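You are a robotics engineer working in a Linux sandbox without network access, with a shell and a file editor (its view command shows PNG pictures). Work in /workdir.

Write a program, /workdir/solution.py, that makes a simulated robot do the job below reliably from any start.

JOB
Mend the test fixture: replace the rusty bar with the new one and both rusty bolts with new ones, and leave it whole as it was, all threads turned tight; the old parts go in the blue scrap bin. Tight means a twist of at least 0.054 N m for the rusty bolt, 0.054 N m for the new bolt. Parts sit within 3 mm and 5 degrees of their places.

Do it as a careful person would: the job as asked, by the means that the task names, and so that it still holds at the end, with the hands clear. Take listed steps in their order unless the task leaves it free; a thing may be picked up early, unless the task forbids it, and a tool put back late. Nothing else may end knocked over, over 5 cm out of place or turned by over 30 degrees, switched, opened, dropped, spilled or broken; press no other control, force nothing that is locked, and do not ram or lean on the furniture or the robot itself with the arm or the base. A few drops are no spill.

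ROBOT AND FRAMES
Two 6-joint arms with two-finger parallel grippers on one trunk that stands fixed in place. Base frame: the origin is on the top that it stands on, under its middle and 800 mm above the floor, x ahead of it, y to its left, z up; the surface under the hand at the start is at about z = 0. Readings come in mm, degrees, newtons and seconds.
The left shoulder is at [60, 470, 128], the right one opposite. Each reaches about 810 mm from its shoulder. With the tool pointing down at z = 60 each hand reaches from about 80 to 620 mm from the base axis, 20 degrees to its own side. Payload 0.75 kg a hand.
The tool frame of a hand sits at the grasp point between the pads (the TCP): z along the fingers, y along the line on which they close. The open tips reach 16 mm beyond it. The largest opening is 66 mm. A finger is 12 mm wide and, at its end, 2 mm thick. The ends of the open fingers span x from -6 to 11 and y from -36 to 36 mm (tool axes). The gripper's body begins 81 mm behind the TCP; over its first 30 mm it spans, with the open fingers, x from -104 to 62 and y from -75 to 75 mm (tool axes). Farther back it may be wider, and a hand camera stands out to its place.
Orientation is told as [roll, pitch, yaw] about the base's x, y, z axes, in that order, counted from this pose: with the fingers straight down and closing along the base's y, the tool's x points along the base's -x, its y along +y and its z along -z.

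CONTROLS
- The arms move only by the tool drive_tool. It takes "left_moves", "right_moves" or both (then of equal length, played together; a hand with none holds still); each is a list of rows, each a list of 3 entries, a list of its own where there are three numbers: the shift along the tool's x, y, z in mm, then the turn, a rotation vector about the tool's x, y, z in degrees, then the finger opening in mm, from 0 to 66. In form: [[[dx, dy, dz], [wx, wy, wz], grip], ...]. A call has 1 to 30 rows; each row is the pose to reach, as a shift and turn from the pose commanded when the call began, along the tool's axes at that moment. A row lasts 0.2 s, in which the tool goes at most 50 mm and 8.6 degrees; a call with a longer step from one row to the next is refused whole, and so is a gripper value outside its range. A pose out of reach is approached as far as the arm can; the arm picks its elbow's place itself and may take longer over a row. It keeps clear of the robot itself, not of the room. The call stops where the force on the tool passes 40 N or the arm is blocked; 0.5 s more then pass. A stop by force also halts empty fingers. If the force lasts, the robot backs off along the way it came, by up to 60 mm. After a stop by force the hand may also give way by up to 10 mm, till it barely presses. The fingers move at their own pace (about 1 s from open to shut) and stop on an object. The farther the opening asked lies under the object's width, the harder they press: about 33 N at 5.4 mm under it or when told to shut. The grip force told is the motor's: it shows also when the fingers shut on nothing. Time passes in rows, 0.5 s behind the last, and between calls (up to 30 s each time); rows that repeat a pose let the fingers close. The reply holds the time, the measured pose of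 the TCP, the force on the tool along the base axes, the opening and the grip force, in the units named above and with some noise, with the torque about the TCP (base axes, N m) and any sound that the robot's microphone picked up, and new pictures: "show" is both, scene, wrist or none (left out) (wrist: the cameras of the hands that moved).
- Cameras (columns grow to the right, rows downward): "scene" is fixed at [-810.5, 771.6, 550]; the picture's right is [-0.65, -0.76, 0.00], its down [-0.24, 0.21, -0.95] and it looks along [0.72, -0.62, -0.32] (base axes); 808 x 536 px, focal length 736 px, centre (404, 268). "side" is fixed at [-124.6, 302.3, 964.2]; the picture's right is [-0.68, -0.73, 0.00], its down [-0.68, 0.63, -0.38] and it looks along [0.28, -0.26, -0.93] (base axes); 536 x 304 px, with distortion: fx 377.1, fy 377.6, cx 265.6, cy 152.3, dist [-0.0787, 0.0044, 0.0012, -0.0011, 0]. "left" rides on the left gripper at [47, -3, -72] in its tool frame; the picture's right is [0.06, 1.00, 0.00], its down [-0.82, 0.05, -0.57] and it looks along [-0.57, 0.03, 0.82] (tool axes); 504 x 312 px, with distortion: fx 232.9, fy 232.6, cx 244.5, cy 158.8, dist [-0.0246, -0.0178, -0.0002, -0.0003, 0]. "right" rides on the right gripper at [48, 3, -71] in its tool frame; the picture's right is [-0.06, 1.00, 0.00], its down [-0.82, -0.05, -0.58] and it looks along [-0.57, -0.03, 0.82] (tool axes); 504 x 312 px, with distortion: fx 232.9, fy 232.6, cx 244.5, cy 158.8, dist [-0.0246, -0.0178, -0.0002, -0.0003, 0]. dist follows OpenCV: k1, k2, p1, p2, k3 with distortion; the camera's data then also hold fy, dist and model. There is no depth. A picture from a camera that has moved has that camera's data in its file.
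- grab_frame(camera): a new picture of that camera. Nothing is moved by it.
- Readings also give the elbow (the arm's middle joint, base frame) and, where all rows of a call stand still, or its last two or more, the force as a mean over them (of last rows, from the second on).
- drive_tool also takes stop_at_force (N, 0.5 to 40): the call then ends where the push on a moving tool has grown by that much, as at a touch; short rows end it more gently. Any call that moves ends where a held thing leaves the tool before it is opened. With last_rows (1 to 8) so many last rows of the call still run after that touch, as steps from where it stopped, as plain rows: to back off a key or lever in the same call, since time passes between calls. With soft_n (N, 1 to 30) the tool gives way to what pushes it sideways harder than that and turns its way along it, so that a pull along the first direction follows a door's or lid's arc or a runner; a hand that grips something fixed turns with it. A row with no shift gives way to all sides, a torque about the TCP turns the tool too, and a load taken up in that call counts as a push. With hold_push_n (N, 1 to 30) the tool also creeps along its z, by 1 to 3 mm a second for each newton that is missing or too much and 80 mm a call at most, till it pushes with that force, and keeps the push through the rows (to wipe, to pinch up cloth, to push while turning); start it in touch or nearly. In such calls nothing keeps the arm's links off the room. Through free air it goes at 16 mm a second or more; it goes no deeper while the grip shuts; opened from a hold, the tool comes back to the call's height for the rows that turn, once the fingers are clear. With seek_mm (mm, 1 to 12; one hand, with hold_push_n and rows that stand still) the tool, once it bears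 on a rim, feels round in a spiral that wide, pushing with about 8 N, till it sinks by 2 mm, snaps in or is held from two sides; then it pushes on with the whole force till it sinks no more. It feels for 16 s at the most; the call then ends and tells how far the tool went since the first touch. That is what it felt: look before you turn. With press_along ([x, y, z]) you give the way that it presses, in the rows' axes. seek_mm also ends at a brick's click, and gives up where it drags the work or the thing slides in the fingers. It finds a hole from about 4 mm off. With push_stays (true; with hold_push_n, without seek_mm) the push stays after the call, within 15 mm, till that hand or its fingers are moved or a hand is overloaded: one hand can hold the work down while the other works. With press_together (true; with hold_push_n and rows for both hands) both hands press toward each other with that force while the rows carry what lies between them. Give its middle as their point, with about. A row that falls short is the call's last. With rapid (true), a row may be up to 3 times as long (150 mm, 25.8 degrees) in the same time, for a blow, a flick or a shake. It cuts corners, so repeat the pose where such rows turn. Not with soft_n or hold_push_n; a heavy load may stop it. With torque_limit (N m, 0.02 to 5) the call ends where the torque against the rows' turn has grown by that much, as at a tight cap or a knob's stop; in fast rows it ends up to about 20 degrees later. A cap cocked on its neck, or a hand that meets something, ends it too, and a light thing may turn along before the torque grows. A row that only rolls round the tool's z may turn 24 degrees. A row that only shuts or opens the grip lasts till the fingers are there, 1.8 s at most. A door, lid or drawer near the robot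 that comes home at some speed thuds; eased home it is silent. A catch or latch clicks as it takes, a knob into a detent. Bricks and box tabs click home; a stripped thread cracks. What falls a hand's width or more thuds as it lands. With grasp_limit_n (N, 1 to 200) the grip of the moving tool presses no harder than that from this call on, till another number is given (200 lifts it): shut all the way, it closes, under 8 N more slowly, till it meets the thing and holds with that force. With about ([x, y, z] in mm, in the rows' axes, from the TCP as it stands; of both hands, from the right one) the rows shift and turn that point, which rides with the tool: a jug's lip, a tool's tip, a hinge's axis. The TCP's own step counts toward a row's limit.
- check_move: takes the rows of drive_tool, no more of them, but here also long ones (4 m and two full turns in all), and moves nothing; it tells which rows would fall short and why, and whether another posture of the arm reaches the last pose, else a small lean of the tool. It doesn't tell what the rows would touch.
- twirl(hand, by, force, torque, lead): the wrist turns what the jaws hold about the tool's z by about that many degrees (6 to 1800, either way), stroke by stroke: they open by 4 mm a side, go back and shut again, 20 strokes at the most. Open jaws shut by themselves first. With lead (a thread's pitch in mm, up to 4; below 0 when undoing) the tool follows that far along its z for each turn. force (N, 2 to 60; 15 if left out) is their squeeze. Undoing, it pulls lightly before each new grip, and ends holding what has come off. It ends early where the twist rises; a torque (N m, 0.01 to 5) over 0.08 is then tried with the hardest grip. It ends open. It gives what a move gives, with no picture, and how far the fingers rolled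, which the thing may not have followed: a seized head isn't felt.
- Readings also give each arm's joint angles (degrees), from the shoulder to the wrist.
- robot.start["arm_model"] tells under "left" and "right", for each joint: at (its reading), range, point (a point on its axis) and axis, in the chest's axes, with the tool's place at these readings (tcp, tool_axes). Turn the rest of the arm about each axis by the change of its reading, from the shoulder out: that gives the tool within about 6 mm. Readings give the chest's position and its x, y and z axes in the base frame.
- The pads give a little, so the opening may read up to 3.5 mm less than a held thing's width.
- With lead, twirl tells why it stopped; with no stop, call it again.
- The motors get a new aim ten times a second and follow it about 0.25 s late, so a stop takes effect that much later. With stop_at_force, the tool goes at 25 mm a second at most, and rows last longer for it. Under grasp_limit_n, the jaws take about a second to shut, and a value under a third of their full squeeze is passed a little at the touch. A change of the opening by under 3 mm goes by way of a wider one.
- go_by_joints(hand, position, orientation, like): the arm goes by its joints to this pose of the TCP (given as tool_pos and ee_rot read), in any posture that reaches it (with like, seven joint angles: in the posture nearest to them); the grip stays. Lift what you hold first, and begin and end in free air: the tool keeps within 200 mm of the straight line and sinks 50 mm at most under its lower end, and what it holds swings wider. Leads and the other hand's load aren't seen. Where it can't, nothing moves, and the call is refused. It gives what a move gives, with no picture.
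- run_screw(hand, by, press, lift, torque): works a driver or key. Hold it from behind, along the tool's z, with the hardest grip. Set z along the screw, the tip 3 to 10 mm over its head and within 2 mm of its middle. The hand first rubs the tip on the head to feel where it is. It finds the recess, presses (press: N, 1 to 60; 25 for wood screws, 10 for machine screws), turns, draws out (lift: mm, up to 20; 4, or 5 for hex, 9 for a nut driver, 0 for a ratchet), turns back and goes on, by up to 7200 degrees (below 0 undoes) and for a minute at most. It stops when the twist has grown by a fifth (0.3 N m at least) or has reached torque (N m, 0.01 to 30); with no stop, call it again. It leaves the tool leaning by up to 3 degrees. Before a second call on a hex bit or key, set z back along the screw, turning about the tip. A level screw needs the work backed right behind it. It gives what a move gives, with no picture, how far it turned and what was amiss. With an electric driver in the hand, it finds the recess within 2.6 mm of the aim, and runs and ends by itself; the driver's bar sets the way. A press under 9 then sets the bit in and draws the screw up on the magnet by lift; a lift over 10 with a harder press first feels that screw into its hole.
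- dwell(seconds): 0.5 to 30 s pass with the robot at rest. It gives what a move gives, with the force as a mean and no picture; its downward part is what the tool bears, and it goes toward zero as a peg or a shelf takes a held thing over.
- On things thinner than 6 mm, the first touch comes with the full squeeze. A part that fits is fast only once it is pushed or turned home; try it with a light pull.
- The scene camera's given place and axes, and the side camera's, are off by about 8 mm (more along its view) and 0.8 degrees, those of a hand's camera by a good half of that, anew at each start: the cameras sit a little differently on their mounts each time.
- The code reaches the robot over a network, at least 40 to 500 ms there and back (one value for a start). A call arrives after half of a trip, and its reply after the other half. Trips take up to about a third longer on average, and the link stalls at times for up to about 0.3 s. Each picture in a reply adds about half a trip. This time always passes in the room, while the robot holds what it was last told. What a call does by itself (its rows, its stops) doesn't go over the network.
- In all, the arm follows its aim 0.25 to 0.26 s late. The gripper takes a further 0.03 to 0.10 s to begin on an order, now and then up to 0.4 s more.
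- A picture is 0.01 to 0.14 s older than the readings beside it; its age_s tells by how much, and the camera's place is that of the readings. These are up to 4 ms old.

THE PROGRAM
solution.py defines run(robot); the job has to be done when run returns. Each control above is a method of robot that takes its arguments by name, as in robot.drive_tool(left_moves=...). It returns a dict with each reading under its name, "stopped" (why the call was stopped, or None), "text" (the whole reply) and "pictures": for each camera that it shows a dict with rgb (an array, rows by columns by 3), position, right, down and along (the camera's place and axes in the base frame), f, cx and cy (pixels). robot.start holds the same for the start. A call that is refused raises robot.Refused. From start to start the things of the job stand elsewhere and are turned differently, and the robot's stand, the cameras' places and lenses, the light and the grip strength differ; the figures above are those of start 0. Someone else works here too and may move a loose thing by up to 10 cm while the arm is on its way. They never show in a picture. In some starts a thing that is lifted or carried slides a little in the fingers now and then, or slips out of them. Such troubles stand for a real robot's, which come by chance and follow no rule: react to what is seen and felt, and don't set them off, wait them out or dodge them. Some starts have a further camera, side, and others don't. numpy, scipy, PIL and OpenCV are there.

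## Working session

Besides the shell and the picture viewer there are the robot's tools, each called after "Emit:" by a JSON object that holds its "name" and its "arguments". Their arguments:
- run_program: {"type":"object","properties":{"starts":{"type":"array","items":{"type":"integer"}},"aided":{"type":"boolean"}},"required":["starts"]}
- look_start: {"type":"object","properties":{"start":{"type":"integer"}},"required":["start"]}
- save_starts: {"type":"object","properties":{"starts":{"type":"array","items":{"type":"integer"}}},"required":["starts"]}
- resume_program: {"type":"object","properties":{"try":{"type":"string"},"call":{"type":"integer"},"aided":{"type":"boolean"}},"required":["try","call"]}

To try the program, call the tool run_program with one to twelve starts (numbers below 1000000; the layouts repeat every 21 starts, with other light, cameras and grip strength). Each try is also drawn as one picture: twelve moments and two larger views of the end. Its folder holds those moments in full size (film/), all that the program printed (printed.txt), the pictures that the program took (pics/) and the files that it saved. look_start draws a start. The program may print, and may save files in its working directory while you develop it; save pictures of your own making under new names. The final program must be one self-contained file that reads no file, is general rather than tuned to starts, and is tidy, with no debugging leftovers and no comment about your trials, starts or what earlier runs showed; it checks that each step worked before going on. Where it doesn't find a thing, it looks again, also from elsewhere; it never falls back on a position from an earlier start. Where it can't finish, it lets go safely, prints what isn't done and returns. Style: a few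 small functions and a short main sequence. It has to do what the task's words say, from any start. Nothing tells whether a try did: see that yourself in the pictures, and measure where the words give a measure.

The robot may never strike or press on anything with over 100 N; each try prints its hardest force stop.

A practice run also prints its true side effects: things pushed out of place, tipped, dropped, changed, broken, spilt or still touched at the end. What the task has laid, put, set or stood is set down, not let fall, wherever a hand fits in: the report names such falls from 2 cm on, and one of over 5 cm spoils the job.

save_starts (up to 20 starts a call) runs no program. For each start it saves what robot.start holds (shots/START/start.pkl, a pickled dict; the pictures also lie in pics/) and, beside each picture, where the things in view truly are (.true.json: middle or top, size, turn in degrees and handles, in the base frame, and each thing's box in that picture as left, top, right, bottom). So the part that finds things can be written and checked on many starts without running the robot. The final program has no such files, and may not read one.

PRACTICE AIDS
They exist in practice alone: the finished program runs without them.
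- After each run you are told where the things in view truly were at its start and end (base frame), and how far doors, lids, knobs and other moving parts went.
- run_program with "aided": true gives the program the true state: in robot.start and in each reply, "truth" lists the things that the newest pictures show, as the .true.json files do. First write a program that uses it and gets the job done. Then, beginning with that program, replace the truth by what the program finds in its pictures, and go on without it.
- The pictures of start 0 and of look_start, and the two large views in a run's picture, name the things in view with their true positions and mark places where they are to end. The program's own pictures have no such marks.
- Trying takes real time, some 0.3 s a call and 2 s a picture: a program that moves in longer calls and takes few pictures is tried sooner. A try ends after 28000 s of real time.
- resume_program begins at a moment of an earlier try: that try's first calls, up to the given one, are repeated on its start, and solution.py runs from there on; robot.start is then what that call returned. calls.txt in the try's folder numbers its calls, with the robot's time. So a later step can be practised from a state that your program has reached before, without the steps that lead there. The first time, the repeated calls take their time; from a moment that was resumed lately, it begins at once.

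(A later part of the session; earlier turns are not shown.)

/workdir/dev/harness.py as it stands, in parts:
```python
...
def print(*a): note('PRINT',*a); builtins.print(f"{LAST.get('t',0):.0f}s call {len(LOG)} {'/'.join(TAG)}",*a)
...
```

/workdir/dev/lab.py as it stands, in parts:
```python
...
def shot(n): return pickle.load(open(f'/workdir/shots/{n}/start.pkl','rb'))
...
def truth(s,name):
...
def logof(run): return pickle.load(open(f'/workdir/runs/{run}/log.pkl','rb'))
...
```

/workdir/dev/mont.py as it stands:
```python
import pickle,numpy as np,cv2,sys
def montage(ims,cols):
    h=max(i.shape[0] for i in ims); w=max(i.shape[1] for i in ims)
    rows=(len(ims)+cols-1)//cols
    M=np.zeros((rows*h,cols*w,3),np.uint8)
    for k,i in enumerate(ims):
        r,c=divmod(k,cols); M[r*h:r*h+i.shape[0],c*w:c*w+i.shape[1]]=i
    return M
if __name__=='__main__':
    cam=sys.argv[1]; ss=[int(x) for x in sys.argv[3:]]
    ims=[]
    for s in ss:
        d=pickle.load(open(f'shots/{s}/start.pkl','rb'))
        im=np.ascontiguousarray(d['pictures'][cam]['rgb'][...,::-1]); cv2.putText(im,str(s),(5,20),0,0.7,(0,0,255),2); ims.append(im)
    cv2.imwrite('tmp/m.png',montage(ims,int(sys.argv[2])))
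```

Emit:
{"name": "run_program", "arguments": {"starts": [129,130,131,132,133,134,135,136,137,138,139,140]}}

```text
start 129: the program ran to its end; ended at 1105 s after 517 calls; force stops 0; side effects: none; picture: runs/034_start129/film.png
truly, at the start (base frame, mm): new bar middle [23.0, 158.0, 18.0], turned 123.0 degrees; new bolt middle [158.0, 40.0, 20.0], turned 27.0 degrees; new bolt middle [96.0, 141.0, 28.0], turned 178.0 degrees; rusty bar middle [120.0, -70.0, 63.0], turned -90.0 degrees; rusty bolt middle [120.0, -42.0, 63.0], turned -90.0 degrees; rusty bolt middle [120.0, -98.0, 63.0], turned -90.0 degrees; blue scrap bin top [49.0, -290.0, 3.0], turned -95.0 degrees; fixture leaflet middle [333.0, 180.0, 133.0], turned -84.0 degrees; test fixture middle [120.0, -70.0, 27.0], turned -90.0 degrees; parts bin middle [432.0, -211.0, 38.0], turned -92.0 degrees; vise release button middle [515.0, -73.0, 48.0], slid to -0.0 (shut 0.0, open 6.0); spares board middle [100.0, 130.0, 12.0], turned -90.0 degrees; test block middle [563.0, 41.0, 43.0], turned -90.0 degrees; vise jaw middle [564.0, -4.0, 33.0], slid to 61.6 (shut 0.0, open 97.0); vise handle middle [564.0, -186.0, 47.0], turned to 0.0 degrees (shut 0.0, open 360.0); parts bin middle [364.0, -690.0, 38.0], turned -90.0 degrees
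truly, at the end (base frame, mm): new bar middle [120.0, -70.0, 63.0], turned 91.0 degrees; new bolt middle [120.0, -42.0, 63.0], turned -18.0 degrees; new bolt middle [120.0, -98.0, 63.0], turned 155.0 degrees; rusty bar middle [56.0, -296.0, 16.0], turned -6.0 degrees; rusty bolt middle [5.0, -316.0, 23.0], turned 173.0 degrees; blue scrap bin top [49.0, -291.0, 3.0], turned -96.0 degrees; blue scrap bin middle [49.0, -291.0, 38.0], turned -96.0 degrees; fixture leaflet middle [333.0, 180.0, 133.0], turned -84.0 degrees; spares board middle [100.0, 130.0, 12.0], turned -90.0 degrees; test fixture middle [120.0, -70.0, 27.0], turned -90.0 degrees; test block middle [245.0, 590.0, 34.0], turned -102.0 degrees; parts bin middle [432.0, -211.0, 38.0], turned -92.0 degrees
truly, parts that move: vise release button slides from 0 (shut) to 6 (open) mm: -0 at the start, -0 to -0 on the way, -0 at the end; vise jaw slides from 0 (shut) to 97 (open) mm: 61.6 at the start, 61.6 to 61.6 on the way, 61.6 at the end; vise handle turns from 0 (shut) to 360 (open) degrees: 0 at the start, 0 to 0 on the way, 0 at the end
Trouble: the new bar is not where it was seen.
The fixture is mended.

start 130: the program ran to its end; ended at 1099 s after 541 calls; force stops 0; side effects: none; picture: runs/034_start130/film.png
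truly, at the start (base frame, mm): new bar middle [152.0, 207.0, 18.0], turned -29.0 degrees; new bolt middle [58.0, 251.0, 20.0], turned -58.0 degrees; new bolt middle [128.0, 55.0, 20.0], turned -34.0 degrees; rusty bar middle [120.0, -70.0, 63.0], turned -90.0 degrees; rusty bolt middle [120.0, -42.0, 63.0], turned -90.0 degrees; rusty bolt middle [120.0, -98.0, 63.0], turned -90.0 degrees; blue scrap bin top [138.0, -263.0, 3.0], turned -114.0 degrees; fixture leaflet middle [350.0, 126.0, 133.0], turned -87.0 degrees; parts bin middle [432.0, -211.0, 38.0], turned -92.0 degrees; vise release button middle [515.0, -73.0, 48.0], slid to -0.0 (shut 0.0, open 6.0); test fixture middle [120.0, -70.0, 27.0], turned -90.0 degrees; blue scrap bin middle [138.0, -262.0, 38.0], turned -114.0 degrees; spares board middle [100.0, 130.0, 12.0], turned -90.0 degrees; vise handle middle [564.0, -186.0, 47.0], turned to 0.0 degrees (shut 0.0, open 360.0); test block middle [563.0, 41.0, 43.0], turned -90.0 degrees; vise jaw middle [564.0, -4.0, 33.0], slid to 61.6 (shut 0.0, open 97.0)
truly, at the end (base frame, mm): new bar middle [120.0, -70.0, 63.0], turned -90.0 degrees; new bolt middle [120.0, -99.0, 63.0], turned -133.0 degrees; new bolt middle [120.0, -43.0, 63.0], turned -99.0 degrees; rusty bar middle [143.0, -266.0, 16.0], turned -24.0 degrees; rusty bolt middle [92.0, -270.0, 23.0], turned 156.0 degrees; rusty bolt middle [110.0, -225.0, 23.0], turned 156.0 degrees; blue scrap bin top [138.0, -263.0, 3.0], turned -114.0 degrees; blue scrap bin middle [138.0, -262.0, 38.0], turned -114.0 degrees; spares board middle [100.0, 127.0, 12.0], turned -91.0 degrees; fixture leaflet middle [350.0, 126.0, 133.0], turned -87.0 degrees; test fixture middle [120.0, -71.0, 27.0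], turned -90.0 degrees; test block middle [245.0, 590.0, 34.0], turned -102.0 degrees; parts bin middle [432.0, -211.0, 38.0], turned -92.0 degrees; test block middle [395.0, 610.0, 34.0], turned -82.0 degrees
truly, parts that move: vise release button slides from 0 (shut) to 6 (open) mm: -0 at the start, -0 to -0 on the way, -0 at the end; vise handle turns from 0 (shut) to 360 (open) degrees: 0 at the start, 0 to 0 on the way, 0 at the end; vise jaw slides from 0 (shut) to 97 (open) mm: 61.6 at the start, 61.6 to 61.6 on the way, 61.6 at the end; bench scale tare button slides from 0 (shut) to 2 (open) mm: -0 at the start, -0 to -0 on the way, -0 at the end
The fixture is mended.

start 131: the program ran to its end; ended at 971 s after 490 calls; force stops 0; side effects: none; picture: runs/034_start131/film.png
truly, at the start (base frame, mm): new bar middle [223.0, 52.0, 13.0], turned -83.0 degrees; new bolt middle [231.0, 140.0, 20.0], turned 88.0 degrees; new bolt middle [219.0, 186.0, 20.0], turned -162.0 degrees; rusty bar middle [120.0, -20.0, 63.0], turned -90.0 degrees; rusty bolt middle [120.0, 8.0, 63.0], turned -90.0 degrees; rusty bolt middle [120.0, -48.0, 63.0], turned -90.0 degrees; blue scrap bin top [137.0, -220.0, 3.0], turned -64.0 degrees; fixture leaflet middle [371.0, 136.0, 133.0], turned -86.0 degrees; parts bin middle [432.0, -161.0, 38.0], turned -92.0 degrees; blue scrap bin middle [136.0, -220.0, 38.0], turned -64.0 degrees; test fixture middle [120.0, -20.0, 27.0], turned -90.0 degrees; spares board middle [113.0, 229.0, 12.0], turned -86.0 degrees; test block middle [563.0, 91.0, 43.0], turned -90.0 degrees; vise handle middle [564.0, -136.0, 47.0], turned to 0.0 degrees (shut 0.0, open 360.0); vise jaw middle [564.0, 46.0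, 33.0], slid to 61.6 (shut 0.0, open 97.0)
truly, at the end (base frame, mm): new bar middle [120.0, -19.0, 63.0], turned -90.0 degrees; new bolt middle [120.0, 8.0, 63.0], turned 42.0 degrees; new bolt middle [120.0, -48.0, 63.0], turned 162.0 degrees; rusty bar middle [143.0, -216.0, 16.0], turned -154.0 degrees; rusty bolt middle [110.0, -256.0, 23.0], turned -151.0 degrees; rusty bolt middle [90.0, -213.0, 23.0], turned -152.0 degrees; blue scrap bin top [137.0, -220.0, 3.0], turned -64.0 degrees; blue scrap bin middle [136.0, -220.0, 38.0], turned -64.0 degrees; spares board middle [113.0, 229.0, 12.0], turned -86.0 degrees; fixture leaflet middle [371.0, 136.0, 133.0], turned -86.0 degrees; test fixture middle [120.0, -20.0, 27.0], turned -90.0 degrees; parts bin middle [432.0, -161.0, 38.0], turned -92.0 degrees; test block middle [245.0, 640.0, 34.0], turned -102.0 degrees; pin rack middle [222.0, -685.0, 11.0], turned -90.0 degrees; parts bin middle [364.0, -640.0, 38.0], turned -90.0 degrees
truly, parts that move: vise handle turns from 0 (shut) to 360 (open) degrees: 0 at the start, 0 to 0 on the way, 0 at the end; vise jaw slides from 0 (shut) to 97 (open) mm: 61.6 at the start, 61.6 to 61.6 on the way, 61.6 at the end; vise release button slides from 0 (shut) to 6 (open) mm: -0 at the start, -0 to -0 on the way, -0 at the end
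The fixture is mended.

start 132: the program ran to its end; ended at 1448 s after 655 calls; force stops 0; side effects: none; picture: runs/034_start132/film.png
truly, at the start (base frame, mm): new bar middle [-6.0, 274.0, 18.0], turned -27.0 degrees; new bolt middle [180.0, 226.0, 20.0], turned 170.0 degrees; new bolt middle [202.0, 326.0, 20.0], turned 34.0 degrees; rusty bar middle [120.0, 30.0, 63.0], turned -90.0 degrees; rusty bolt middle [120.0, 58.0, 63.0], turned -90.0 degrees; rusty bolt middle [120.0, 2.0, 63.0], turned -90.0 degrees; blue scrap bin top [146.0, -138.0, 3.0], turned -100.0 degrees; parts bin middle [365.0, -590.0, 38.0], turned -90.0 degrees; medium bolt middle [383.0, -558.0, 7.0], turned -112.0 degrees; short bolt middle [371.0, -580.0, 14.0], turned -139.0 degrees; short bolt middle [375.0, -578.0, 8.0], turned -123.0 degrees; medium bolt middle [383.0, -584.0, 7.0], turned -124.0 degrees; medium bolt middle [352.0, -576.0, 8.0], turned -8.0 degrees; fixture leaflet middle [331.0, 280.0, 133.0], turned -90.0 degrees; pin rack middle [222.0, -635.0, 11.0], turned -90.0 degrees; spares board middle [72.0, 233.0, 12.0], turned -102.0 degrees
truly, at the end (base frame, mm): new bar middle [120.0, 30.0, 63.0], turned -91.0 degrees; new bolt middle [120.0, 2.0, 63.0], turned 100.0 degrees; new bolt middle [120.0, 58.0, 63.0], turned -96.0 degrees; rusty bar middle [149.0, -148.0, 16.0], turned 168.0 degrees; rusty bolt middle [113.0, -110.0, 23.0], turned -11.0 degrees; blue scrap bin top [146.0, -142.0, 3.0], turned -101.0 degrees; fixture leaflet middle [331.0, 280.0, 133.0], turned -90.0 degrees; spares board middle [72.0, 233.0, 12.0], turned -102.0 degrees; blue scrap bin middle [145.0, -142.0, 38.0], turned -101.0 degrees; test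 fixture middle [120.0, 30.0, 27.0], turned -90.0 degrees; pin rack middle [222.0, -635.0, 11.0], turned -90.0 degrees; medium bolt middle [383.0, -558.0, 7.0], turned -112.0 degrees; parts bin middle [365.0, -590.0, 38.0], turned -90.0 degrees; short bolt middle [371.0, -580.0, 14.0], turned -139.0 degrees; parts bin middle [432.0, -111.0, 38.0], turned -92.0 degrees; test block middle [245.0, 690.0, 34.0], turned -102.0 degrees
truly, parts that move: vise release button slides from 0 (shut) to 6 (open) mm: -0 at the start, -0 to -0 on the way, -0 at the end; vise handle turns from 0 (shut) to 360 (open) degrees: 0 at the start, 0 to 0 on the way, 0 at the end; vise jaw slides from 0 (shut) to 97 (open) mm: 61.6 at the start, 61.6 to 61.6 on the way, 61.6 at the end
Trouble: stopped in row 5 (right hand): the held thing left the tool; the commanded pose is now the measured one.
Trouble: the bin is not where it was.
Trouble: the bin is not where it was.
Trouble: the bin is not where it was.
Trouble: the new bar is not where it was seen.
The fixture is mended.

start 133: the program ran to its end; ended at 110 s after 72 calls; force stops 3, the hardest at 53 N; side effects: none; picture: runs/034_start133/film.png
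truly, at the start (base frame, mm): new bar middle [168.0, 305.0, 17.0], turned 89.0 degrees; new bolt middle [22.0, 237.0, 20.0], turned -108.0 degrees; new bolt middle [32.0, 294.0, 20.0], turned 10.0 degrees; rusty bar middle [120.0, 30.0, 63.0], turned -90.0 degrees; rusty bolt middle [120.0, 58.0, 63.0], turned -90.0 degrees; rusty bolt middle [120.0, 2.0, 63.0], turned -90.0 degrees; blue scrap bin top [177.0, -176.0, 3.0], turned -102.0 degrees; parts bin middle [365.0, -590.0, 38.0], turned -90.0 degrees; medium bolt middle [383.0, -558.0, 7.0], turned -112.0 degrees; short bolt middle [371.0, -580.0, 14.0], turned -139.0 degrees; short bolt middle [375.0, -578.0, 8.0], turned -123.0 degrees; medium bolt middle [383.0, -584.0, 7.0], turned -124.0 degrees; medium bolt middle [352.0, -576.0, 8.0], turned -8.0 degrees; fixture leaflet middle [315.0, 269.0, 133.0], turned -90.0 degrees; pin rack middle [222.0, -635.0, 11.0], turned -90.0 degrees; short bolt middle [390.0, 692.0, 70.0], turned -82.0 degrees
truly, at the end (base frame, mm): new bar middle [146.0, 305.0, 18.0], turned 94.0 degrees; new bolt middle [22.0, 237.0, 20.0], turned -108.0 degrees; new bolt middle [32.0, 294.0, 20.0], turned 10.0 degrees; rusty bar middle [120.0, 30.0, 63.0], turned -90.0 degrees; rusty bolt middle [120.0, 58.0, 63.0], turned -90.0 degrees; rusty bolt middle [120.0, 2.0, 63.0], turned -90.0 degrees; blue scrap bin top [177.0, -176.0, 3.0], turned -102.0 degrees; fixture leaflet middle [220.0, 148.0, 67.0], turned -68.0 degrees; blue scrap bin middle [176.0, -176.0, 38.0], turned -102.0 degrees; spares board middle [88.0, 225.0, 12.0], turned -84.0 degrees; test fixture middle [120.0, 30.0, 27.0], turned -90.0 degrees; pin rack middle [222.0, -635.0, 11.0], turned -90.0 degrees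; medium bolt middle [383.0, -558.0, 7.0], turned -112.0 degrees; medium bolt middle [352.0, -576.0, 8.0], turned -8.0 degrees; parts bin middle [365.0, -590.0, 38.0], turned -90.0 degrees; short bolt middle [371.0, -580.0, 14.0], turned -139.0 degrees
truly, parts that move: sash bolt slides from 0 (shut) to 22 (open) mm: -0 at the start, -0 to -0 on the way, -0 at the end; sash lever turns from 0 (shut) to 80 (open) degrees: -0 at the start, -0 to -0 on the way, -0 at the end
Trouble: stopped in row 7 (left hand): the force on the tool passed its limit at 53 N (the readings are from after the stop); the commanded pose is now the measured one.
Trouble: stopped in row 4 (left hand): the force on the tool passed its limit at 50 N (the readings are from after the stop); the commanded pose is now the measured one.
Trouble: stopped in row 5 (left hand): the force on the tool passed its limit at 46 N (the readings are from after the stop); the commanded pose is now the measured one.
Trouble: the fixture is not to be seen.
Trouble: the fixture is not to be seen.
Trouble: the fixture is not to be seen.
Trouble: the fixture is not to be seen.
Trouble: the fixture is not to be seen.
Not done: finding the parts, scrapping rusty bolt 1, scrapping rusty bolt 2, scrapping the rusty bar, fitting the new bar, putting in new bolt 1, putting in new bolt 2, tightening new bolt 1, tightening new bolt 2.

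start 134: the program ran to its end; ended at 1108 s after 562 calls; force stops 0; side effects: none; picture: runs/034_start134/film.png
truly, at the start (base frame, mm): new bar middle [26.0, 252.0, 13.0], turned 120.0 degrees; new bolt middle [25.0, 90.0, 20.0], turned 30.0 degrees; new bolt middle [211.0, 24.0, 20.0], turned -147.0 degrees; rusty bar middle [120.0, -70.0, 63.0], turned -90.0 degrees; rusty bolt middle [120.0, -42.0, 63.0], turned -90.0 degrees; rusty bolt middle [120.0, -98.0, 63.0], turned -90.0 degrees; blue scrap bin top [142.0, -258.0, 3.0], turned -106.0 degrees; fixture leaflet middle [353.0, 89.0, 133.0], turned -86.0 degrees; parts bin middle [432.0, -211.0, 38.0], turned -92.0 degrees; long bolt middle [555.0, 24.0, 89.0], turned -90.0 degrees; vise handle middle [564.0, -186.0, 47.0], turned to 0.0 degrees (shut 0.0, open 360.0); vise release button middle [515.0, -73.0, 48.0], slid to -0.0 (shut 0.0, open 6.0); test block middle [563.0, 41.0, 43.0], turned -90.0 degrees; blue scrap bin middle [141.0, -258.0, 38.0], turned -106.0 degrees; vise jaw middle [564.0, -4.0, 33.0], slid to 61.6 (shut 0.0, open 97.0); spares board middle [110.0, 122.0, 12.0], turned -90.0 degrees
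truly, at the end (base frame, mm): new bar middle [120.0, -70.0, 63.0], turned 90.0 degrees; new bolt middle [120.0, -42.0, 63.0], turned -35.0 degrees; new bolt middle [120.0, -98.0, 63.0], turned -137.0 degrees; rusty bar middle [151.0, -260.0, 16.0], turned 164.0 degrees; rusty bolt middle [97.0, -273.0, 23.0], turned 164.0 degrees; rusty bolt middle [110.0, -224.0, 23.0], turned 165.0 degrees; blue scrap bin top [142.0, -258.0, 3.0], turned -106.0 degrees; blue scrap bin middle [141.0, -258.0, 38.0], turned -106.0 degrees; spares board middle [110.0, 122.0, 12.0], turned -90.0 degrees; fixture leaflet middle [353.0, 89.0, 133.0], turned -86.0 degrees; test fixture middle [120.0, -70.0, 27.0], turned -90.0 degrees; test block middle [245.0, 590.0, 34.0], turned -102.0 degrees; parts bin middle [432.0, -211.0, 38.0], turned -92.0 degrees
truly, parts that move: vise handle turns from 0 (shut) to 360 (open) degrees: 0 at the start, 0 to 0 on the way, 0 at the end; vise release button slides from 0 (shut) to 6 (open) mm: -0 at the start, -0 to -0 on the way, -0 at the end; vise jaw slides from 0 (shut) to 97 (open) mm: 61.6 at the start, 61.6 to 61.6 on the way, 61.6 at the end
Trouble: stopped in row 7 (right hand): the held thing left the tool; the commanded pose is now the measured one.
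The fixture is mended.

start 135: the program ran to its end; ended at 934 s after 497 calls; force stops 0; side effects: none; picture: runs/034_start135/film.png
truly, at the start (base frame, mm): new bar middle [205.0, 29.0, 13.0], turned 79.0 degrees; new bolt middle [170.0, 147.0, 20.0], turned 173.0 degrees; new bolt middle [215.0, 318.0, 20.0], turned 112.0 degrees; rusty bar middle [120.0, 30.0, 63.0], turned -90.0 degrees; rusty bolt middle [120.0, 58.0, 63.0], turned -90.0 degrees; rusty bolt middle [120.0, 2.0, 63.0], turned -90.0 degrees; blue scrap bin top [78.0, -203.0, 3.0], turned -70.0 degrees; parts bin middle [432.0, -111.0, 38.0], turned -92.0 degrees; test fixture middle [120.0, 30.0, 27.0], turned -90.0 degrees; fixture leaflet middle [369.0, 205.0, 133.0], turned -86.0 degrees; blue scrap bin middle [77.0, -203.0, 38.0], turned -70.0 degrees; vise handle middle [564.0, -86.0, 47.0], turned to 0.0 degrees (shut 0.0, open 360.0); vise jaw middle [564.0, 96.0, 33.0], slid to 61.6 (shut 0.0, open 97.0); test block middle [563.0, 141.0, 43.0], turned -90.0 degrees; spares board middle [51.0, 221.0, 12.0], turned -74.0 degrees
truly, at the end (base frame, mm): new bar middle [120.0, 30.0, 63.0], turned 90.0 degrees; new bolt middle [120.0, 2.0, 63.0], turned 164.0 degrees; new bolt middle [120.0, 58.0, 63.0], turned 21.0 degrees; rusty bar middle [84.0, -198.0, 16.0], turned -160.0 degrees; rusty bolt middle [48.0, -236.0, 23.0], turned -160.0 degrees; rusty bolt middle [32.0, -189.0, 23.0], turned -160.0 degrees; blue scrap bin top [78.0, -202.0, 3.0], turned -70.0 degrees; blue scrap bin middle [77.0, -202.0, 38.0], turned -70.0 degrees; spares board middle [51.0, 221.0, 12.0], turned -74.0 degrees; fixture leaflet middle [369.0, 205.0, 133.0],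 turned -86.0 degrees; test fixture middle [120.0, 30.0, 27.0], turned -90.0 degrees; pin rack middle [222.0, -635.0, 11.0], turned -90.0 degrees; parts bin middle [364.0, -590.0, 38.0], turned -90.0 degrees; parts bin middle [432.0, -111.0, 38.0], turned -92.0 degrees; test block middle [245.0, 690.0, 34.0], turned -102.0 degrees
truly, parts that move: vise handle turns from 0 (shut) to 360 (open) degrees: 0 at the start, 0 to 0 on the way, 0 at the end; vise jaw slides from 0 (shut) to 97 (open) mm: 61.6 at the start, 61.6 to 61.6 on the way, 61.6 at the end; vise release button slides from 0 (shut) to 6 (open) mm: -0 at the start, -0 to -0 on the way, -0 at the end
The fixture is mended.

start 136: the program ran to its end; ended at 937 s after 499 calls; force stops 0; side effects: none; picture: runs/034_start136/film.png
truly, at the start (base frame, mm): new bar middle [77.0, 182.0, 21.0], turned -124.0 degrees; new bolt middle [124.0, 257.0, 20.0], turned -83.0 degrees; new bolt middle [203.0, 5.0, 20.0], turned -165.0 degrees; rusty bar middle [120.0, -70.0, 63.0], turned -90.0 degrees; rusty bolt middle [120.0, -42.0, 63.0], turned -90.0 degrees; rusty bolt middle [120.0, -98.0, 63.0], turned -90.0 degrees; blue scrap bin top [180.0, -286.0, 3.0], turned -66.0 degrees; fixture leaflet middle [340.0, 108.0, 133.0], turned -91.0 degrees; parts bin middle [432.0, -211.0, 38.0], turned -92.0 degrees; test block middle [563.0, 41.0, 43.0], turned -90.0 degrees; vise release button middle [515.0, -73.0, 48.0], slid to -0.0 (shut 0.0, open 6.0); spares board middle [116.0, 121.0, 12.0], turned -101.0 degrees; vise jaw middle [564.0, -4.0, 33.0], slid to 61.6 (shut 0.0, open 97.0); blue scrap bin middle [180.0, -286.0, 38.0], turned -66.0 degrees; vise handle middle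 [564.0, -186.0, 47.0], turned to 0.0 degrees (shut 0.0, open 360.0); test fixture middle [120.0, -70.0, 27.0], turned -90.0 degrees
truly, at the end (base frame, mm): new bar middle [120.0, -55.0, 63.0], turned -96.0 degrees; new bolt middle [118.0, -83.0, 63.0], turned 142.0 degrees; new bolt middle [124.0, -27.0, 63.0], turned 157.0 degrees; rusty bar middle [185.0, -278.0, 16.0], turned -155.0 degrees; rusty bolt middle [154.0, -321.0, 23.0], turned -154.0 degrees; rusty bolt middle [133.0, -274.0, 23.0], turned -155.0 degrees; blue scrap bin top [180.0, -284.0, 3.0], turned -66.0 degrees; blue scrap bin middle [179.0, -284.0, 38.0], turned -66.0 degrees; spares board middle [116.0, 121.0, 12.0], turned -101.0 degrees; fixture leaflet middle [340.0, 108.0, 133.0], turned -91.0 degrees; test fixture middle [121.0, -55.0, 27.0], turned -96.0 degrees; parts bin middle [432.0, -211.0, 38.0], turned -92.0 degrees; test block middle [395.0, 610.0, 34.0], turned -82.0 degrees
truly, parts that move: vise release button slides from 0 (shut) to 6 (open) mm: -0 at the start, -0 to -0 on the way, -0 at the end; vise jaw slides from 0 (shut) to 97 (open) mm: 61.6 at the start, 61.6 to 61.6 on the way, 61.6 at the end; vise handle turns from 0 (shut) to 360 (open) degrees: 0 at the start, 0 to 0 on the way, 0 at the end
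Trouble: the fingers have not closed on the bolt's head.
The fixture is mended.

start 137: the program ran to its end; ended at 991 s after 476 calls; force stops 0; side effects: none; picture: runs/034_start137/film.png
truly, at the start (base frame, mm): new bar middle [81.0, 203.0, 21.0], turned -178.0 degrees; new bolt middle [203.0, -38.0, 20.0], turned -89.0 degrees; new bolt middle [78.0, 51.0, 20.0], turned -33.0 degrees; rusty bar middle [120.0, -70.0, 63.0], turned -90.0 degrees; rusty bolt middle [120.0, -42.0, 63.0], turned -90.0 degrees; rusty bolt middle [120.0, -98.0, 63.0], turned -90.0 degrees; blue scrap bin top [66.0, -257.0, 3.0], turned -81.0 degrees; fixture leaflet middle [371.0, 161.0, 133.0], turned -95.0 degrees; test fixture middle [120.0, -70.0, 27.0], turned -90.0 degrees; spares board middle [131.0, 155.0, 12.0], turned -73.0 degrees; vise release button middle [515.0, -73.0, 48.0], slid to -0.0 (shut 0.0, open 6.0); parts bin middle [432.0, -211.0, 38.0], turned -92.0 degrees; test block middle [563.0, 41.0, 43.0], turned -90.0 degrees; vise jaw middle [564.0, -4.0, 33.0], slid to 61.6 (shut 0.0, open 97.0); vise handle middle [564.0, -186.0, 47.0], turned to 0.0 degrees (shut 0.0, open 360.0); blue scrap bin middle [65.0, -257.0, 38.0], turned -81.0 degrees
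truly, at the end (base frame, mm): new bar middle [120.0, -70.0, 63.0], turned 90.0 degrees; new bolt middle [120.0, -98.0, 63.0], turned 173.0 degrees; new bolt middle [120.0, -42.0, 63.0], turned -38.0 degrees; rusty bar middle [77.0, -257.0, 16.0], turned -171.0 degrees; rusty bolt middle [34.0, -291.0, 23.0], turned -171.0 degrees; rusty bolt middle [24.0, -239.0, 23.0], turned 9.0 degrees; blue scrap bin top [66.0, -257.0, 3.0], turned -81.0 degrees; blue scrap bin middle [65.0, -257.0, 38.0], turned -81.0 degrees; spares board middle [131.0, 155.0, 12.0], turned -73.0 degrees; fixture leaflet middle [371.0, 161.0, 133.0], turned -95.0 degrees; test fixture middle [120.0, -70.0, 27.0], turned -90.0 degrees; parts bin middle [432.0, -211.0, 38.0], turned -92.0 degrees; test block middle [395.0, 610.0, 34.0], turned -82.0 degrees
truly, parts that move: vise release button slides from 0 (shut) to 6 (open) mm: -0 at the start, -0 to -0 on the way, -0 at the end; vise jaw slides from 0 (shut) to 97 (open) mm: 61.6 at the start, 61.6 to 61.6 on the way, 61.6 at the end; vise handle turns from 0 (shut) to 360 (open) degrees: 0 at the start, 0 to 0 on the way, 0 at the end
The fixture is mended.

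start 138: the program ran to its end; ended at 924 s after 484 calls; force stops 0; side effects: none; picture: runs/034_start138/film.png
truly, at the start (base frame, mm): new bar middle [-3.0, 170.0, 13.0], turned 29.0 degrees; new bolt middle [220.0, 64.0, 20.0], turned 54.0 degrees; new bolt middle [210.0, -50.0, 20.0], turned -46.0 degrees; rusty bar middle [120.0, -120.0, 63.0], turned -90.0 degrees; rusty bolt middle [120.0, -92.0, 63.0], turned -90.0 degrees; rusty bolt middle [120.0, -148.0, 63.0], turned -90.0 degrees; blue scrap bin top [171.0, -307.0, 3.0], turned -97.0 degrees; short bolt middle [390.0, 542.0, 70.0], turned -82.0 degrees; test block middle [395.0, 560.0, 34.0], turned -82.0 degrees; sash bolt middle [673.0, 494.0, 236.0], slid to -0.0 (shut 0.0, open 22.0); test block middle [245.0, 540.0, 34.0], turned -102.0 degrees; parts bin middle [432.0, -261.0, 38.0], turned -92.0 degrees; sun gear middle [535.0, 560.0, 11.0], turned -176.0 degrees; sash lever middle [670.0, 520.0, 117.0], turned to -0.0 degrees (shut 0.0, open 80.0); gauge slider middle [595.0, 738.0, 202.0], slid to 0.0 (shut 0.0, open 130.0); vise handle middle [564.0, -236.0, 47.0], turned to 0.0 degrees (shut 0.0, open 360.0)
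truly, at the end (base frame, mm): new bar middle [120.0, -120.0, 63.0], turned 90.0 degrees; new bolt middle [120.0, -148.0, 63.0], turned 107.0 degrees; new bolt middle [120.0, -92.0, 63.0], turned -79.0 degrees; rusty bar middle [180.0, -311.0, 16.0], turned 173.0 degrees; rusty bolt middle [130.0, -331.0, 23.0], turned 173.0 degrees; rusty bolt middle [137.0, -281.0, 23.0], turned -7.0 degrees; blue scrap bin top [171.0, -307.0, 3.0], turned -97.0 degrees; blue scrap bin middle [171.0, -307.0, 38.0], turned -97.0 degrees; test fixture middle [120.0, -120.0, 27.0], turned -90.0 degrees; test block middle [245.0, 540.0, 34.0], turned -102.0 degrees; fixture leaflet middle [364.0, 113.0, 133.0], turned -86.0 degrees; spares board middle [130.0, 62.0, 12.0], turned -84.0 degrees; parts bin middle [432.0, -261.0, 38.0], turned -92.0 degrees; short bolt middle [390.0, 542.0, 70.0], turned -82.0 degrees; test block middle [395.0, 560.0, 34.0], turned -82.0 degrees
truly, parts that move: sash bolt slides from 0 (shut) to 22 (open) mm: -0 at the start, -0 to -0 on the way, -0 at the end; sash lever turns from 0 (shut) to 80 (open) degrees: -0 at the start, -0 to -0 on the way, -0 at the end; gauge slider slides from 0 (shut) to 130 (open) mm: 0 at the start, 0 to 0 on the way, 0 at the end; vise handle turns from 0 (shut) to 360 (open) degrees: 0 at the start, 0 to 0 on the way, 0 at the end; vise release button slides from 0 (shut) to 6 (open) mm: -0 at the start, -0 to -0 on the way, -0 at the end; vise jaw slides from 0 (shut) to 97 (open) mm: 61.6 at the start, 61.6 to 61.6 on the way, 61.6 at the end; bench scale tare button slides from 0 (shut) to 2 (open) mm: -0 at the start, -0 to -0 on the way, -0 at the end
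The fixture is mended.

start 139: the program ran to its end; ended at 1199 s after 576 calls; force stops 0; side effects: none; picture: runs/034_start139/film.png
truly, at the start (base frame, mm): new bar middle [65.0, 230.0, 21.0], turned -107.0 degrees; new bolt middle [227.0, 104.0, 20.0], turned 27.0 degrees; new bolt middle [136.0, 310.0, 7.0], turned 34.0 degrees; rusty bar middle [120.0, 30.0, 63.0], turned -90.0 degrees; rusty bolt middle [120.0, 58.0, 63.0], turned -90.0 degrees; rusty bolt middle [120.0, 2.0, 63.0], turned -90.0 degrees; blue scrap bin top [121.0, -134.0, 3.0], turned -96.0 degrees; parts bin middle [365.0, -590.0, 38.0], turned -90.0 degrees; short bolt middle [371.0, -580.0, 14.0], turned -139.0 degrees; short bolt middle [375.0, -578.0, 8.0], turned -123.0 degrees; medium bolt middle [352.0, -576.0, 8.0], turned -8.0 degrees; medium bolt middle [383.0, -584.0, 7.0], turned -124.0 degrees; pin rack middle [222.0, -635.0, 11.0], turned -90.0 degrees; fixture leaflet middle [377.0, 244.0, 133.0], turned -89.0 degrees; parts bin middle [432.0, -111.0, 38.0], turned -92.0 degrees; spares board middle [96.0, 221.0, 12.0], turned -107.0 degrees
truly, at the end (base frame, mm): new bar middle [120.0, 31.0, 63.0], turned -90.0 degrees; new bolt middle [120.0, 2.0, 63.0], turned -17.0 degrees; new bolt middle [120.0, 58.0, 63.0], turned -78.0 degrees; rusty bar middle [129.0, -135.0, 16.0], turned 174.0 degrees; rusty bolt middle [81.0, -156.0, 23.0], turned 174.0 degrees; rusty bolt middle [85.0, -106.0, 23.0], turned 174.0 degrees; blue scrap bin top [121.0, -134.0, 3.0], turned -96.0 degrees; spares board middle [96.0, 221.0, 12.0], turned -107.0 degrees; fixture leaflet middle [377.0, 244.0, 133.0], turned -89.0 degrees; blue scrap bin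 middle [121.0, -134.0, 38.0], turned -96.0 degrees; test fixture middle [120.0, 30.0, 27.0], turned -90.0 degrees; pin rack middle [222.0, -635.0, 11.0], turned -90.0 degrees; medium bolt middle [352.0, -576.0, 8.0], turned -8.0 degrees; parts bin middle [365.0, -590.0, 38.0], turned -90.0 degrees; short bolt middle [371.0, -580.0, 14.0], turned -139.0 degrees; parts bin middle [432.0, -111.0, 38.0], turned -92.0 degrees
truly, parts that move: vise release button slides from 0 (shut) to 6 (open) mm: -0 at the start, -0 to -0 on the way, -0 at the end; vise handle turns from 0 (shut) to 360 (open) degrees: 0 at the start, 0 to 0 on the way, 0 at the end; vise jaw slides from 0 (shut) to 97 (open) mm: 61.6 at the start, 61.6 to 61.6 on the way, 61.6 at the end
Trouble: stopped in row 7 (right hand): the held thing left the tool; the commanded pose is now the measured one.
The fixture is mended.

start 140: the program ran to its end; ended at 889 s after 485 calls; force stops 0; side effects: none; picture: runs/034_start140/film.png
truly, at the start (base frame, mm): new bar middle [199.0, 214.0, 13.0], turned -111.0 degrees; new bolt middle [52.0, 106.0, 28.0], turned -94.0 degrees; new bolt middle [132.0, 233.0, 20.0], turned -118.0 degrees; rusty bar middle [120.0, -70.0, 63.0], turned -90.0 degrees; rusty bolt middle [120.0, -42.0, 63.0], turned -90.0 degrees; rusty bolt middle [120.0, -98.0, 63.0], turned -90.0 degrees; blue scrap bin top [104.0, -259.0, 3.0], turned -82.0 degrees; fixture leaflet middle [364.0, 135.0, 133.0], turned -92.0 degrees; parts bin middle [432.0, -211.0, 38.0], turned -92.0 degrees; vise release button middle [515.0, -73.0, 48.0], slid to -0.0 (shut 0.0, open 6.0); vise handle middle [564.0, -186.0, 47.0], turned to 0.0 degrees (shut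 0.0, open 360.0); test fixture middle [120.0, -70.0, 27.0], turned -90.0 degrees; test block middle [563.0, 41.0, 43.0], turned -90.0 degrees; blue scrap bin middle [104.0, -259.0, 38.0], turned -82.0 degrees; vise jaw middle [564.0, -4.0, 33.0], slid to 61.6 (shut 0.0, open 97.0); spares board middle [26.0, 153.0, 12.0], turned -69.0 degrees
truly, at the end (base frame, mm): new bar middle [121.0, -70.0, 63.0], turned 90.0 degrees; new bolt middle [120.0, -42.0, 63.0], turned -138.0 degrees; new bolt middle [120.0, -98.0, 63.0], turned -138.0 degrees; rusty bar middle [113.0, -260.0, 16.0], turned -172.0 degrees; rusty bolt middle [72.0, -293.0, 23.0], turned 8.0 degrees; rusty bolt middle [66.0, -243.0, 23.0], turned -171.0 degrees; blue scrap bin top [104.0, -259.0, 3.0], turned -82.0 degrees; blue scrap bin middle [104.0, -259.0, 38.0], turned -82.0 degrees; spares board middle [26.0, 153.0, 12.0], turned -69.0 degrees; fixture leaflet middle [364.0, 135.0, 133.0], turned -92.0 degrees; test fixture middle [120.0, -70.0, 27.0], turned -90.0 degrees; test block middle [245.0, 590.0, 34.0], turned -102.0 degrees; parts bin middle [432.0, -211.0, 38.0], turned -92.0 degrees; test block middle [395.0, 610.0, 34.0], turned -82.0 degrees
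truly, parts that move: vise release button slides from 0 (shut) to 6 (open) mm: -0 at the start, -0 to -0 on the way, -0 at the end; vise handle turns from 0 (shut) to 360 (open) degrees: 0 at the start, 0 to 0 on the way, 0 at the end; vise jaw slides from 0 (shut) to 97 (open) mm: 61.6 at the start, 61.6 to 61.6 on the way, 61.6 at the end; bench scale tare button slides from 0 (shut) to 2 (open) mm: -0 at the start, -0 to -0 on the way, -0 at the end
The fixture is mended.
```

View /workdir/runs/034_start133/film.png

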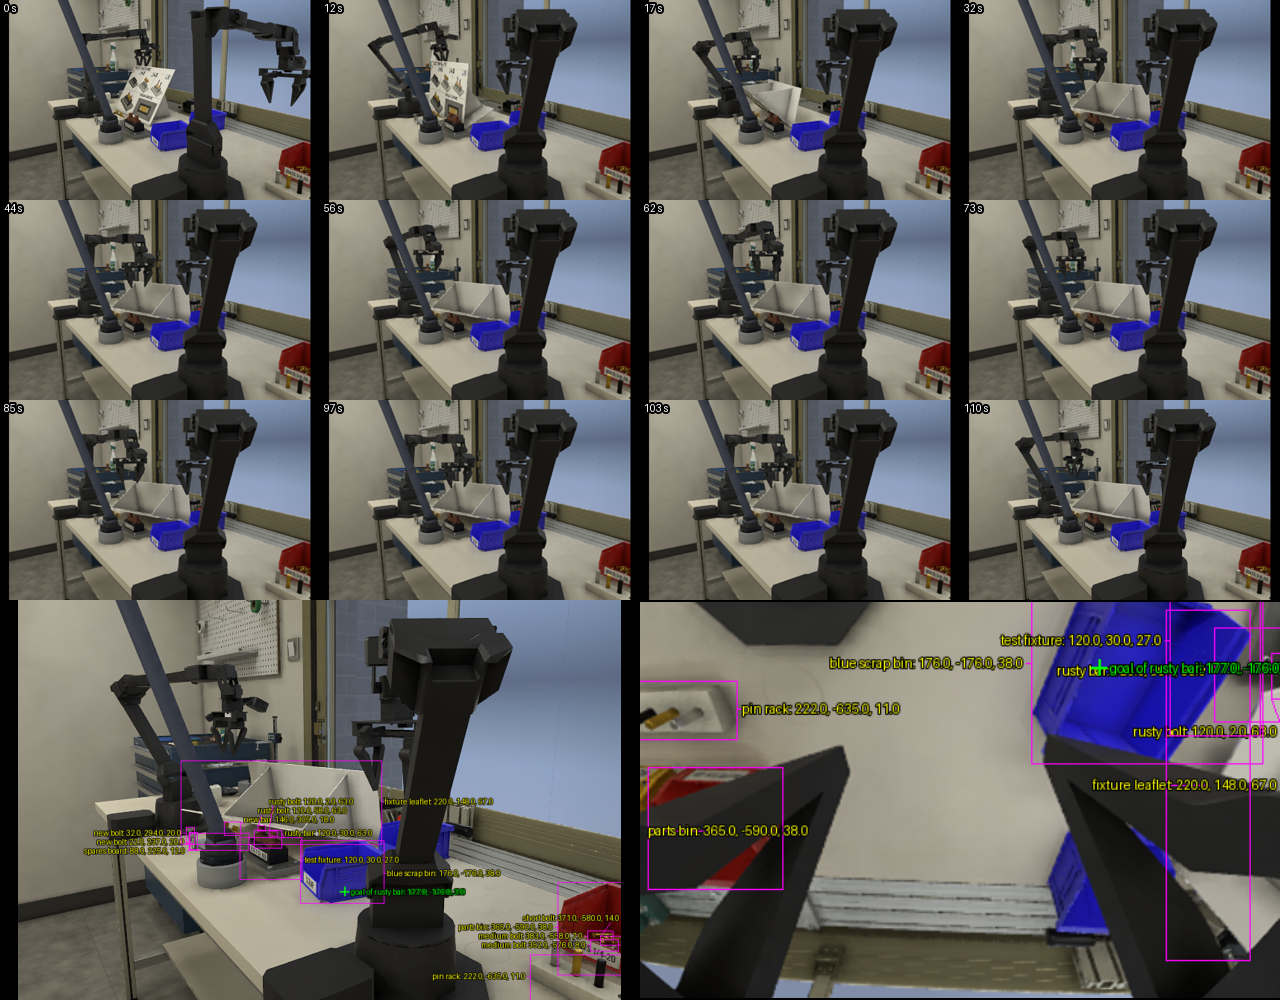

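```bash
cd /workdir; cut -c1-260 runs/034_start133/calls.txt | head -30; ls runs/034_start133/film
```

```text
1 3.7 s drive_tool
2 5.8 s drive_tool
3 6.5 s drive_tool
4 7.3 s drive_tool
5 8.7 s drive_tool
6 9.5 s drive_tool
7 10.2 s drive_tool
8 11.7 s drive_tool
9 13.4 s drive_tool
10 14.2 s drive_tool
11 16.9 s drive_tool
12 16.9 s grab_frame
13 18.8 s drive_tool
14 18.8 s grab_frame
15 20.7 s drive_tool
16 20.9 s grab_frame
17 22.7 s drive_tool
18 22.8 s grab_frame
19 24.6 s drive_tool
20 24.7 s grab_frame
21 32.5 s drive_tool
22 33.2 s drive_tool
23 36.7 s drive_tool
24 36.8 s grab_frame
25 38.6 s drive_tool
26 38.6 s grab_frame
27 40.5 s drive_tool
28 40.6 s grab_frame
29 42.4 s drive_tool
30 42.5 s grab_frame
00_0s.png
01_12s.png
02_17s.png
03_32s.png
04_44s.png
05_56s.png
06_62s.png
07_73s.png
08_85s.png
09_97s.png
10_103s.png
11_110s.png
```

```bash
cd /workdir/dev; cat > t82.py <<'E'
from lab import *
for s in range(21):
    for n in (s,s+21):
        if not os.path.exists(f'/workdir/shots/{n}/start.pkl'): continue
        st=shot(n); L=truth(s,'fixture leaflet')[:1]
        print(n,st['left_tool_pos'],np.round(st['left_ee_rot']),st['right_tool_pos'],np.round(st['right_ee_rot']),[(t['centre'],t.get('size'),t['yaw'],t.get('tilt')) for t in L] if n==s else '')
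        break
for r in glob.glob('/workdir/runs/0[123]*_start*'):
    n=int(r.split('start')[1])
    if n%21==7 and os.path.exists(r+'/log.pkl'):
        st,L=logof(os.path.basename(r)); print(r,st['left_tool_pos'],st['right_tool_pos'],[(l[3].get('left_tool_pos'),l[3].get('left_contact_force')) for l in L[:4]])
E
python t82.py; cat ../runs/034_start133/pics/000_left.json | tr -d ' \n' | cut -c1-300; python - <<'E'
import cv2,numpy as np
from mont import montage
d='/workdir/runs/034_start133/'
a=[cv2.imread(d+f) for f in ('film/00_0s.png','film/01_12s.png','pics/000_scene.png','pics/000_left.png')]
print([x.shape for x in a])
cv2.imwrite('/workdir/tmp/m.png',montage([cv2.resize(x,(700,460)) for x in a],2))
E
```

```text
0 [272.9, 225.1, 304.5] [1. 0. 0.] [289.1, -4.4, 224.8] [-1.  0.  0.] [([364.0, 201.0, 133.0], [420.0, 193.0, 265.0], -86.0, 0)]
1 [376.8, 395.7, 283.5] [ 0.  1. -0.] [288.3, -12.8, 224.5] [-1.  0.  0.] [([368.0, 180.0, 133.0], [420.0, 193.0, 265.0], -91.0, 0)]
2 [348.4, 56.3, 224.5] [ 1.  1. -0.] [275.7, -222.1, 298.9] [-1.  0.  0.] [([377.0, 142.0, 133.0], [420.0, 193.0, 265.0], -94.0, 0)]
3 [287.3, 26.0, 224.7] [ 1.  0. -0.] [269.3, -229.3, 318.8] [-1.  0.  0.] [([333.0, 180.0, 133.0], [420.0, 193.0, 265.0], -84.0, 0)]
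4 [278.8, 74.5, 268.2] [ 1.  0. -0.] [304.0, -180.0, 255.1] [-1.  0.  0.] [([350.0, 126.0, 133.0], [420.0, 193.0, 265.0], -87.0, 0)]
5 [268.1, 107.3, 285.1] [ 1.  0. -0.] [331.4, -120.1, 258.2] [-1.  1.  0.] [([371.0, 136.0, 133.0], [420.0, 193.0, 265.0], -86.0, 0)]
6 [306.6, 385.6, 266.9] [ 0.  1. -0.] [395.3, -469.4, 203.3] [0. 1. 0.] [([331.0, 280.0, 133.0], [420.0, 193.0, 265.0], -90.0, 0)]
7 [336.1, 402.2, 257.8] [ 0.  1. -0.] [395.4, -469.4, 203.1] [0. 1. 0.] [([315.0, 269.0, 133.0], [420.0, 193.0, 265.0], -90.0, 0)]
8 [335.9, 105.2, 225.4] [ 1.  1. -0.] [330.7, -255.4, 260.7] [-0.  1.  0.] [([353.0, 89.0, 133.0], [420.0, 193.0, 265.0], -86.0, 0)]
9 [331.0, 254.9, 227.1] [ 1.  1. -0.] [289.2, -3.7, 226.6] [-0.  0.  0.] [([369.0, 205.0, 133.0], [420.0, 193.0, 265.0], -86.0, 0)]
10 [328.4, 129.6, 276.3] [ 1.  0. -0.] [321.3, -146.7, 259.7] [-1.  0.  0.] [([340.0, 108.0, 133.0], [420.0, 193.0, 265.0], -91.0, 0)]
11 [350.5, 41.5, 224.9] [ 1.  0. -0.] [344.9, -284.6, 288.2] [-0.  0.  0.] [([371.0, 161.0, 133.0], [420.0, 193.0, 265.0], -95.0, 0)]
12 [396.7, 469.6, 282.0] [ 0.  1. -0.] [314.6, -392.6, 288.5] [-0.  1.  0.] []
13 [338.4, 460.9, 323.3] [0. 1. 0.] [395.1, -471.2, 203.2] [-0.  1.  0.] [([377.0, 244.0, 133.0], [420.0, 193.0, 265.0], -89.0, 0)]
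14 [326.1, 135.5, 265.3] [ 1.  0. -0.] [328.6, -126.4, 225.8] [-1.  1.  0.] [([364.0, 135.0, 133.0], [420.0, 193.0, 265.0], -92.0, 0)]
15 [274.7, 87.2, 282.9] [ 1.  0. -0.] [312.5, -164.5, 247.6] [-1.  0.  0.] [([353.0, 82.0, 133.0], [420.0, 193.0, 265.0], -87.0, 0)]
16 [322.4, 143.5, 225.7] [ 1.  0. -0.] [353.1, -222.0, 226.6] [-0.  1.  0.] [([385.0, 139.0, 133.0], [420.0, 193.0, 265.0], -93.0, 0)]
17 [329.7, 127.2, 269.9] [ 1.  0. -0.] [363.7, -204.0, 226.0] [-0.  1.  0.] [([380.0, 81.0, 133.0], [420.0, 193.0, 265.0], -88.0, 0)]
18 [260.7, 370.6, 299.6] [0. 1. 0.] [395.5, -470.4, 203.5] [-0.  1.  0.] [([345.0, 246.0, 133.0], [420.0, 193.0, 265.0], -96.0, 0)]
19 [339.2, 92.0, 225.1] [ 1.  1. -0.] [346.5, -232.9, 256.1] [-0.  1.  0.] [([343.0, 176.0, 133.0], [420.0, 193.0, 265.0], -95.0, 0)]
20 [342.3, 443.4, 250.8] [ 0.  1. -0.] [395.3, -470.5, 203.3] [-0.  1.  0.] [([358.0, 251.0, 133.0], [420.0, 193.0, 265.0], -94.0, 0)]
/workdir/runs/033_start112 [299.5, 358.3, 250.8] [395.4, -469.4, 203.1] [([299.4, 358.2, 250.8], [0.9, 0.2, -0.2]), ([131.5, 346.7, 232.8], [1.0, 0.3, -1.6]), (None, None), ([132.0, 276.4, 231.3], [-0.8, -0.1, -0.4])]
/workdir/runs/025_start70 [346.0, 485.1, 252.9] [395.5, -469.4, 203.3] [([345.9, 485.1, 252.9], [0.2, 0.0, -0.6]), ([131.6, 347.6, 233.7], [0.5, -0.3, 1.6]), (None, None), ([131.8, 276.2, 231.0], [0.4, 0.5, 0.2])]
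/workdir/runs/024_start49 [292.9, 351.7, 270.4] [395.3, -469.2, 203.4] [([292.7, 351.6, 270.2], [1.6, -1.4, 1.3]), ([132.3, 347.5, 232.4], [0.0, 1.8, 0.2]), (None, None), ([131.6, 276.2, 231.8], [0.2, -1.3, 0.9])]
/workdir/runs/015_start7 [336.1, 402.2, 257.8] [395.4, -469.4, 203.1] [([336.1, 402.1, 257.9], [-1.0, 0.6, -2.4]), ([130.0, 349.9, 231.6], [1.2, 0.6, 0.6]), (None, None), ([130.5, 280.7, 229.6], [-0.2, 0.6, -0.3])]
{"position":[356.7,432.2,337.6],"right":[-0.062,0.9981,-0.0003],"down":[0.8242,0.0514,0.564],"along":[0.5629,0.0347,-0.8258],"f":232.9,"cx":244.5,"cy":158.8,"fy":232.6,"dist":[-0.0246,-0.0178,-0.0002,-0.0003,0],"model":"radial","age_s":0.024}
[(400, 640, 3), (400, 640, 3), (536, 808, 3), (312, 504, 3)]
```

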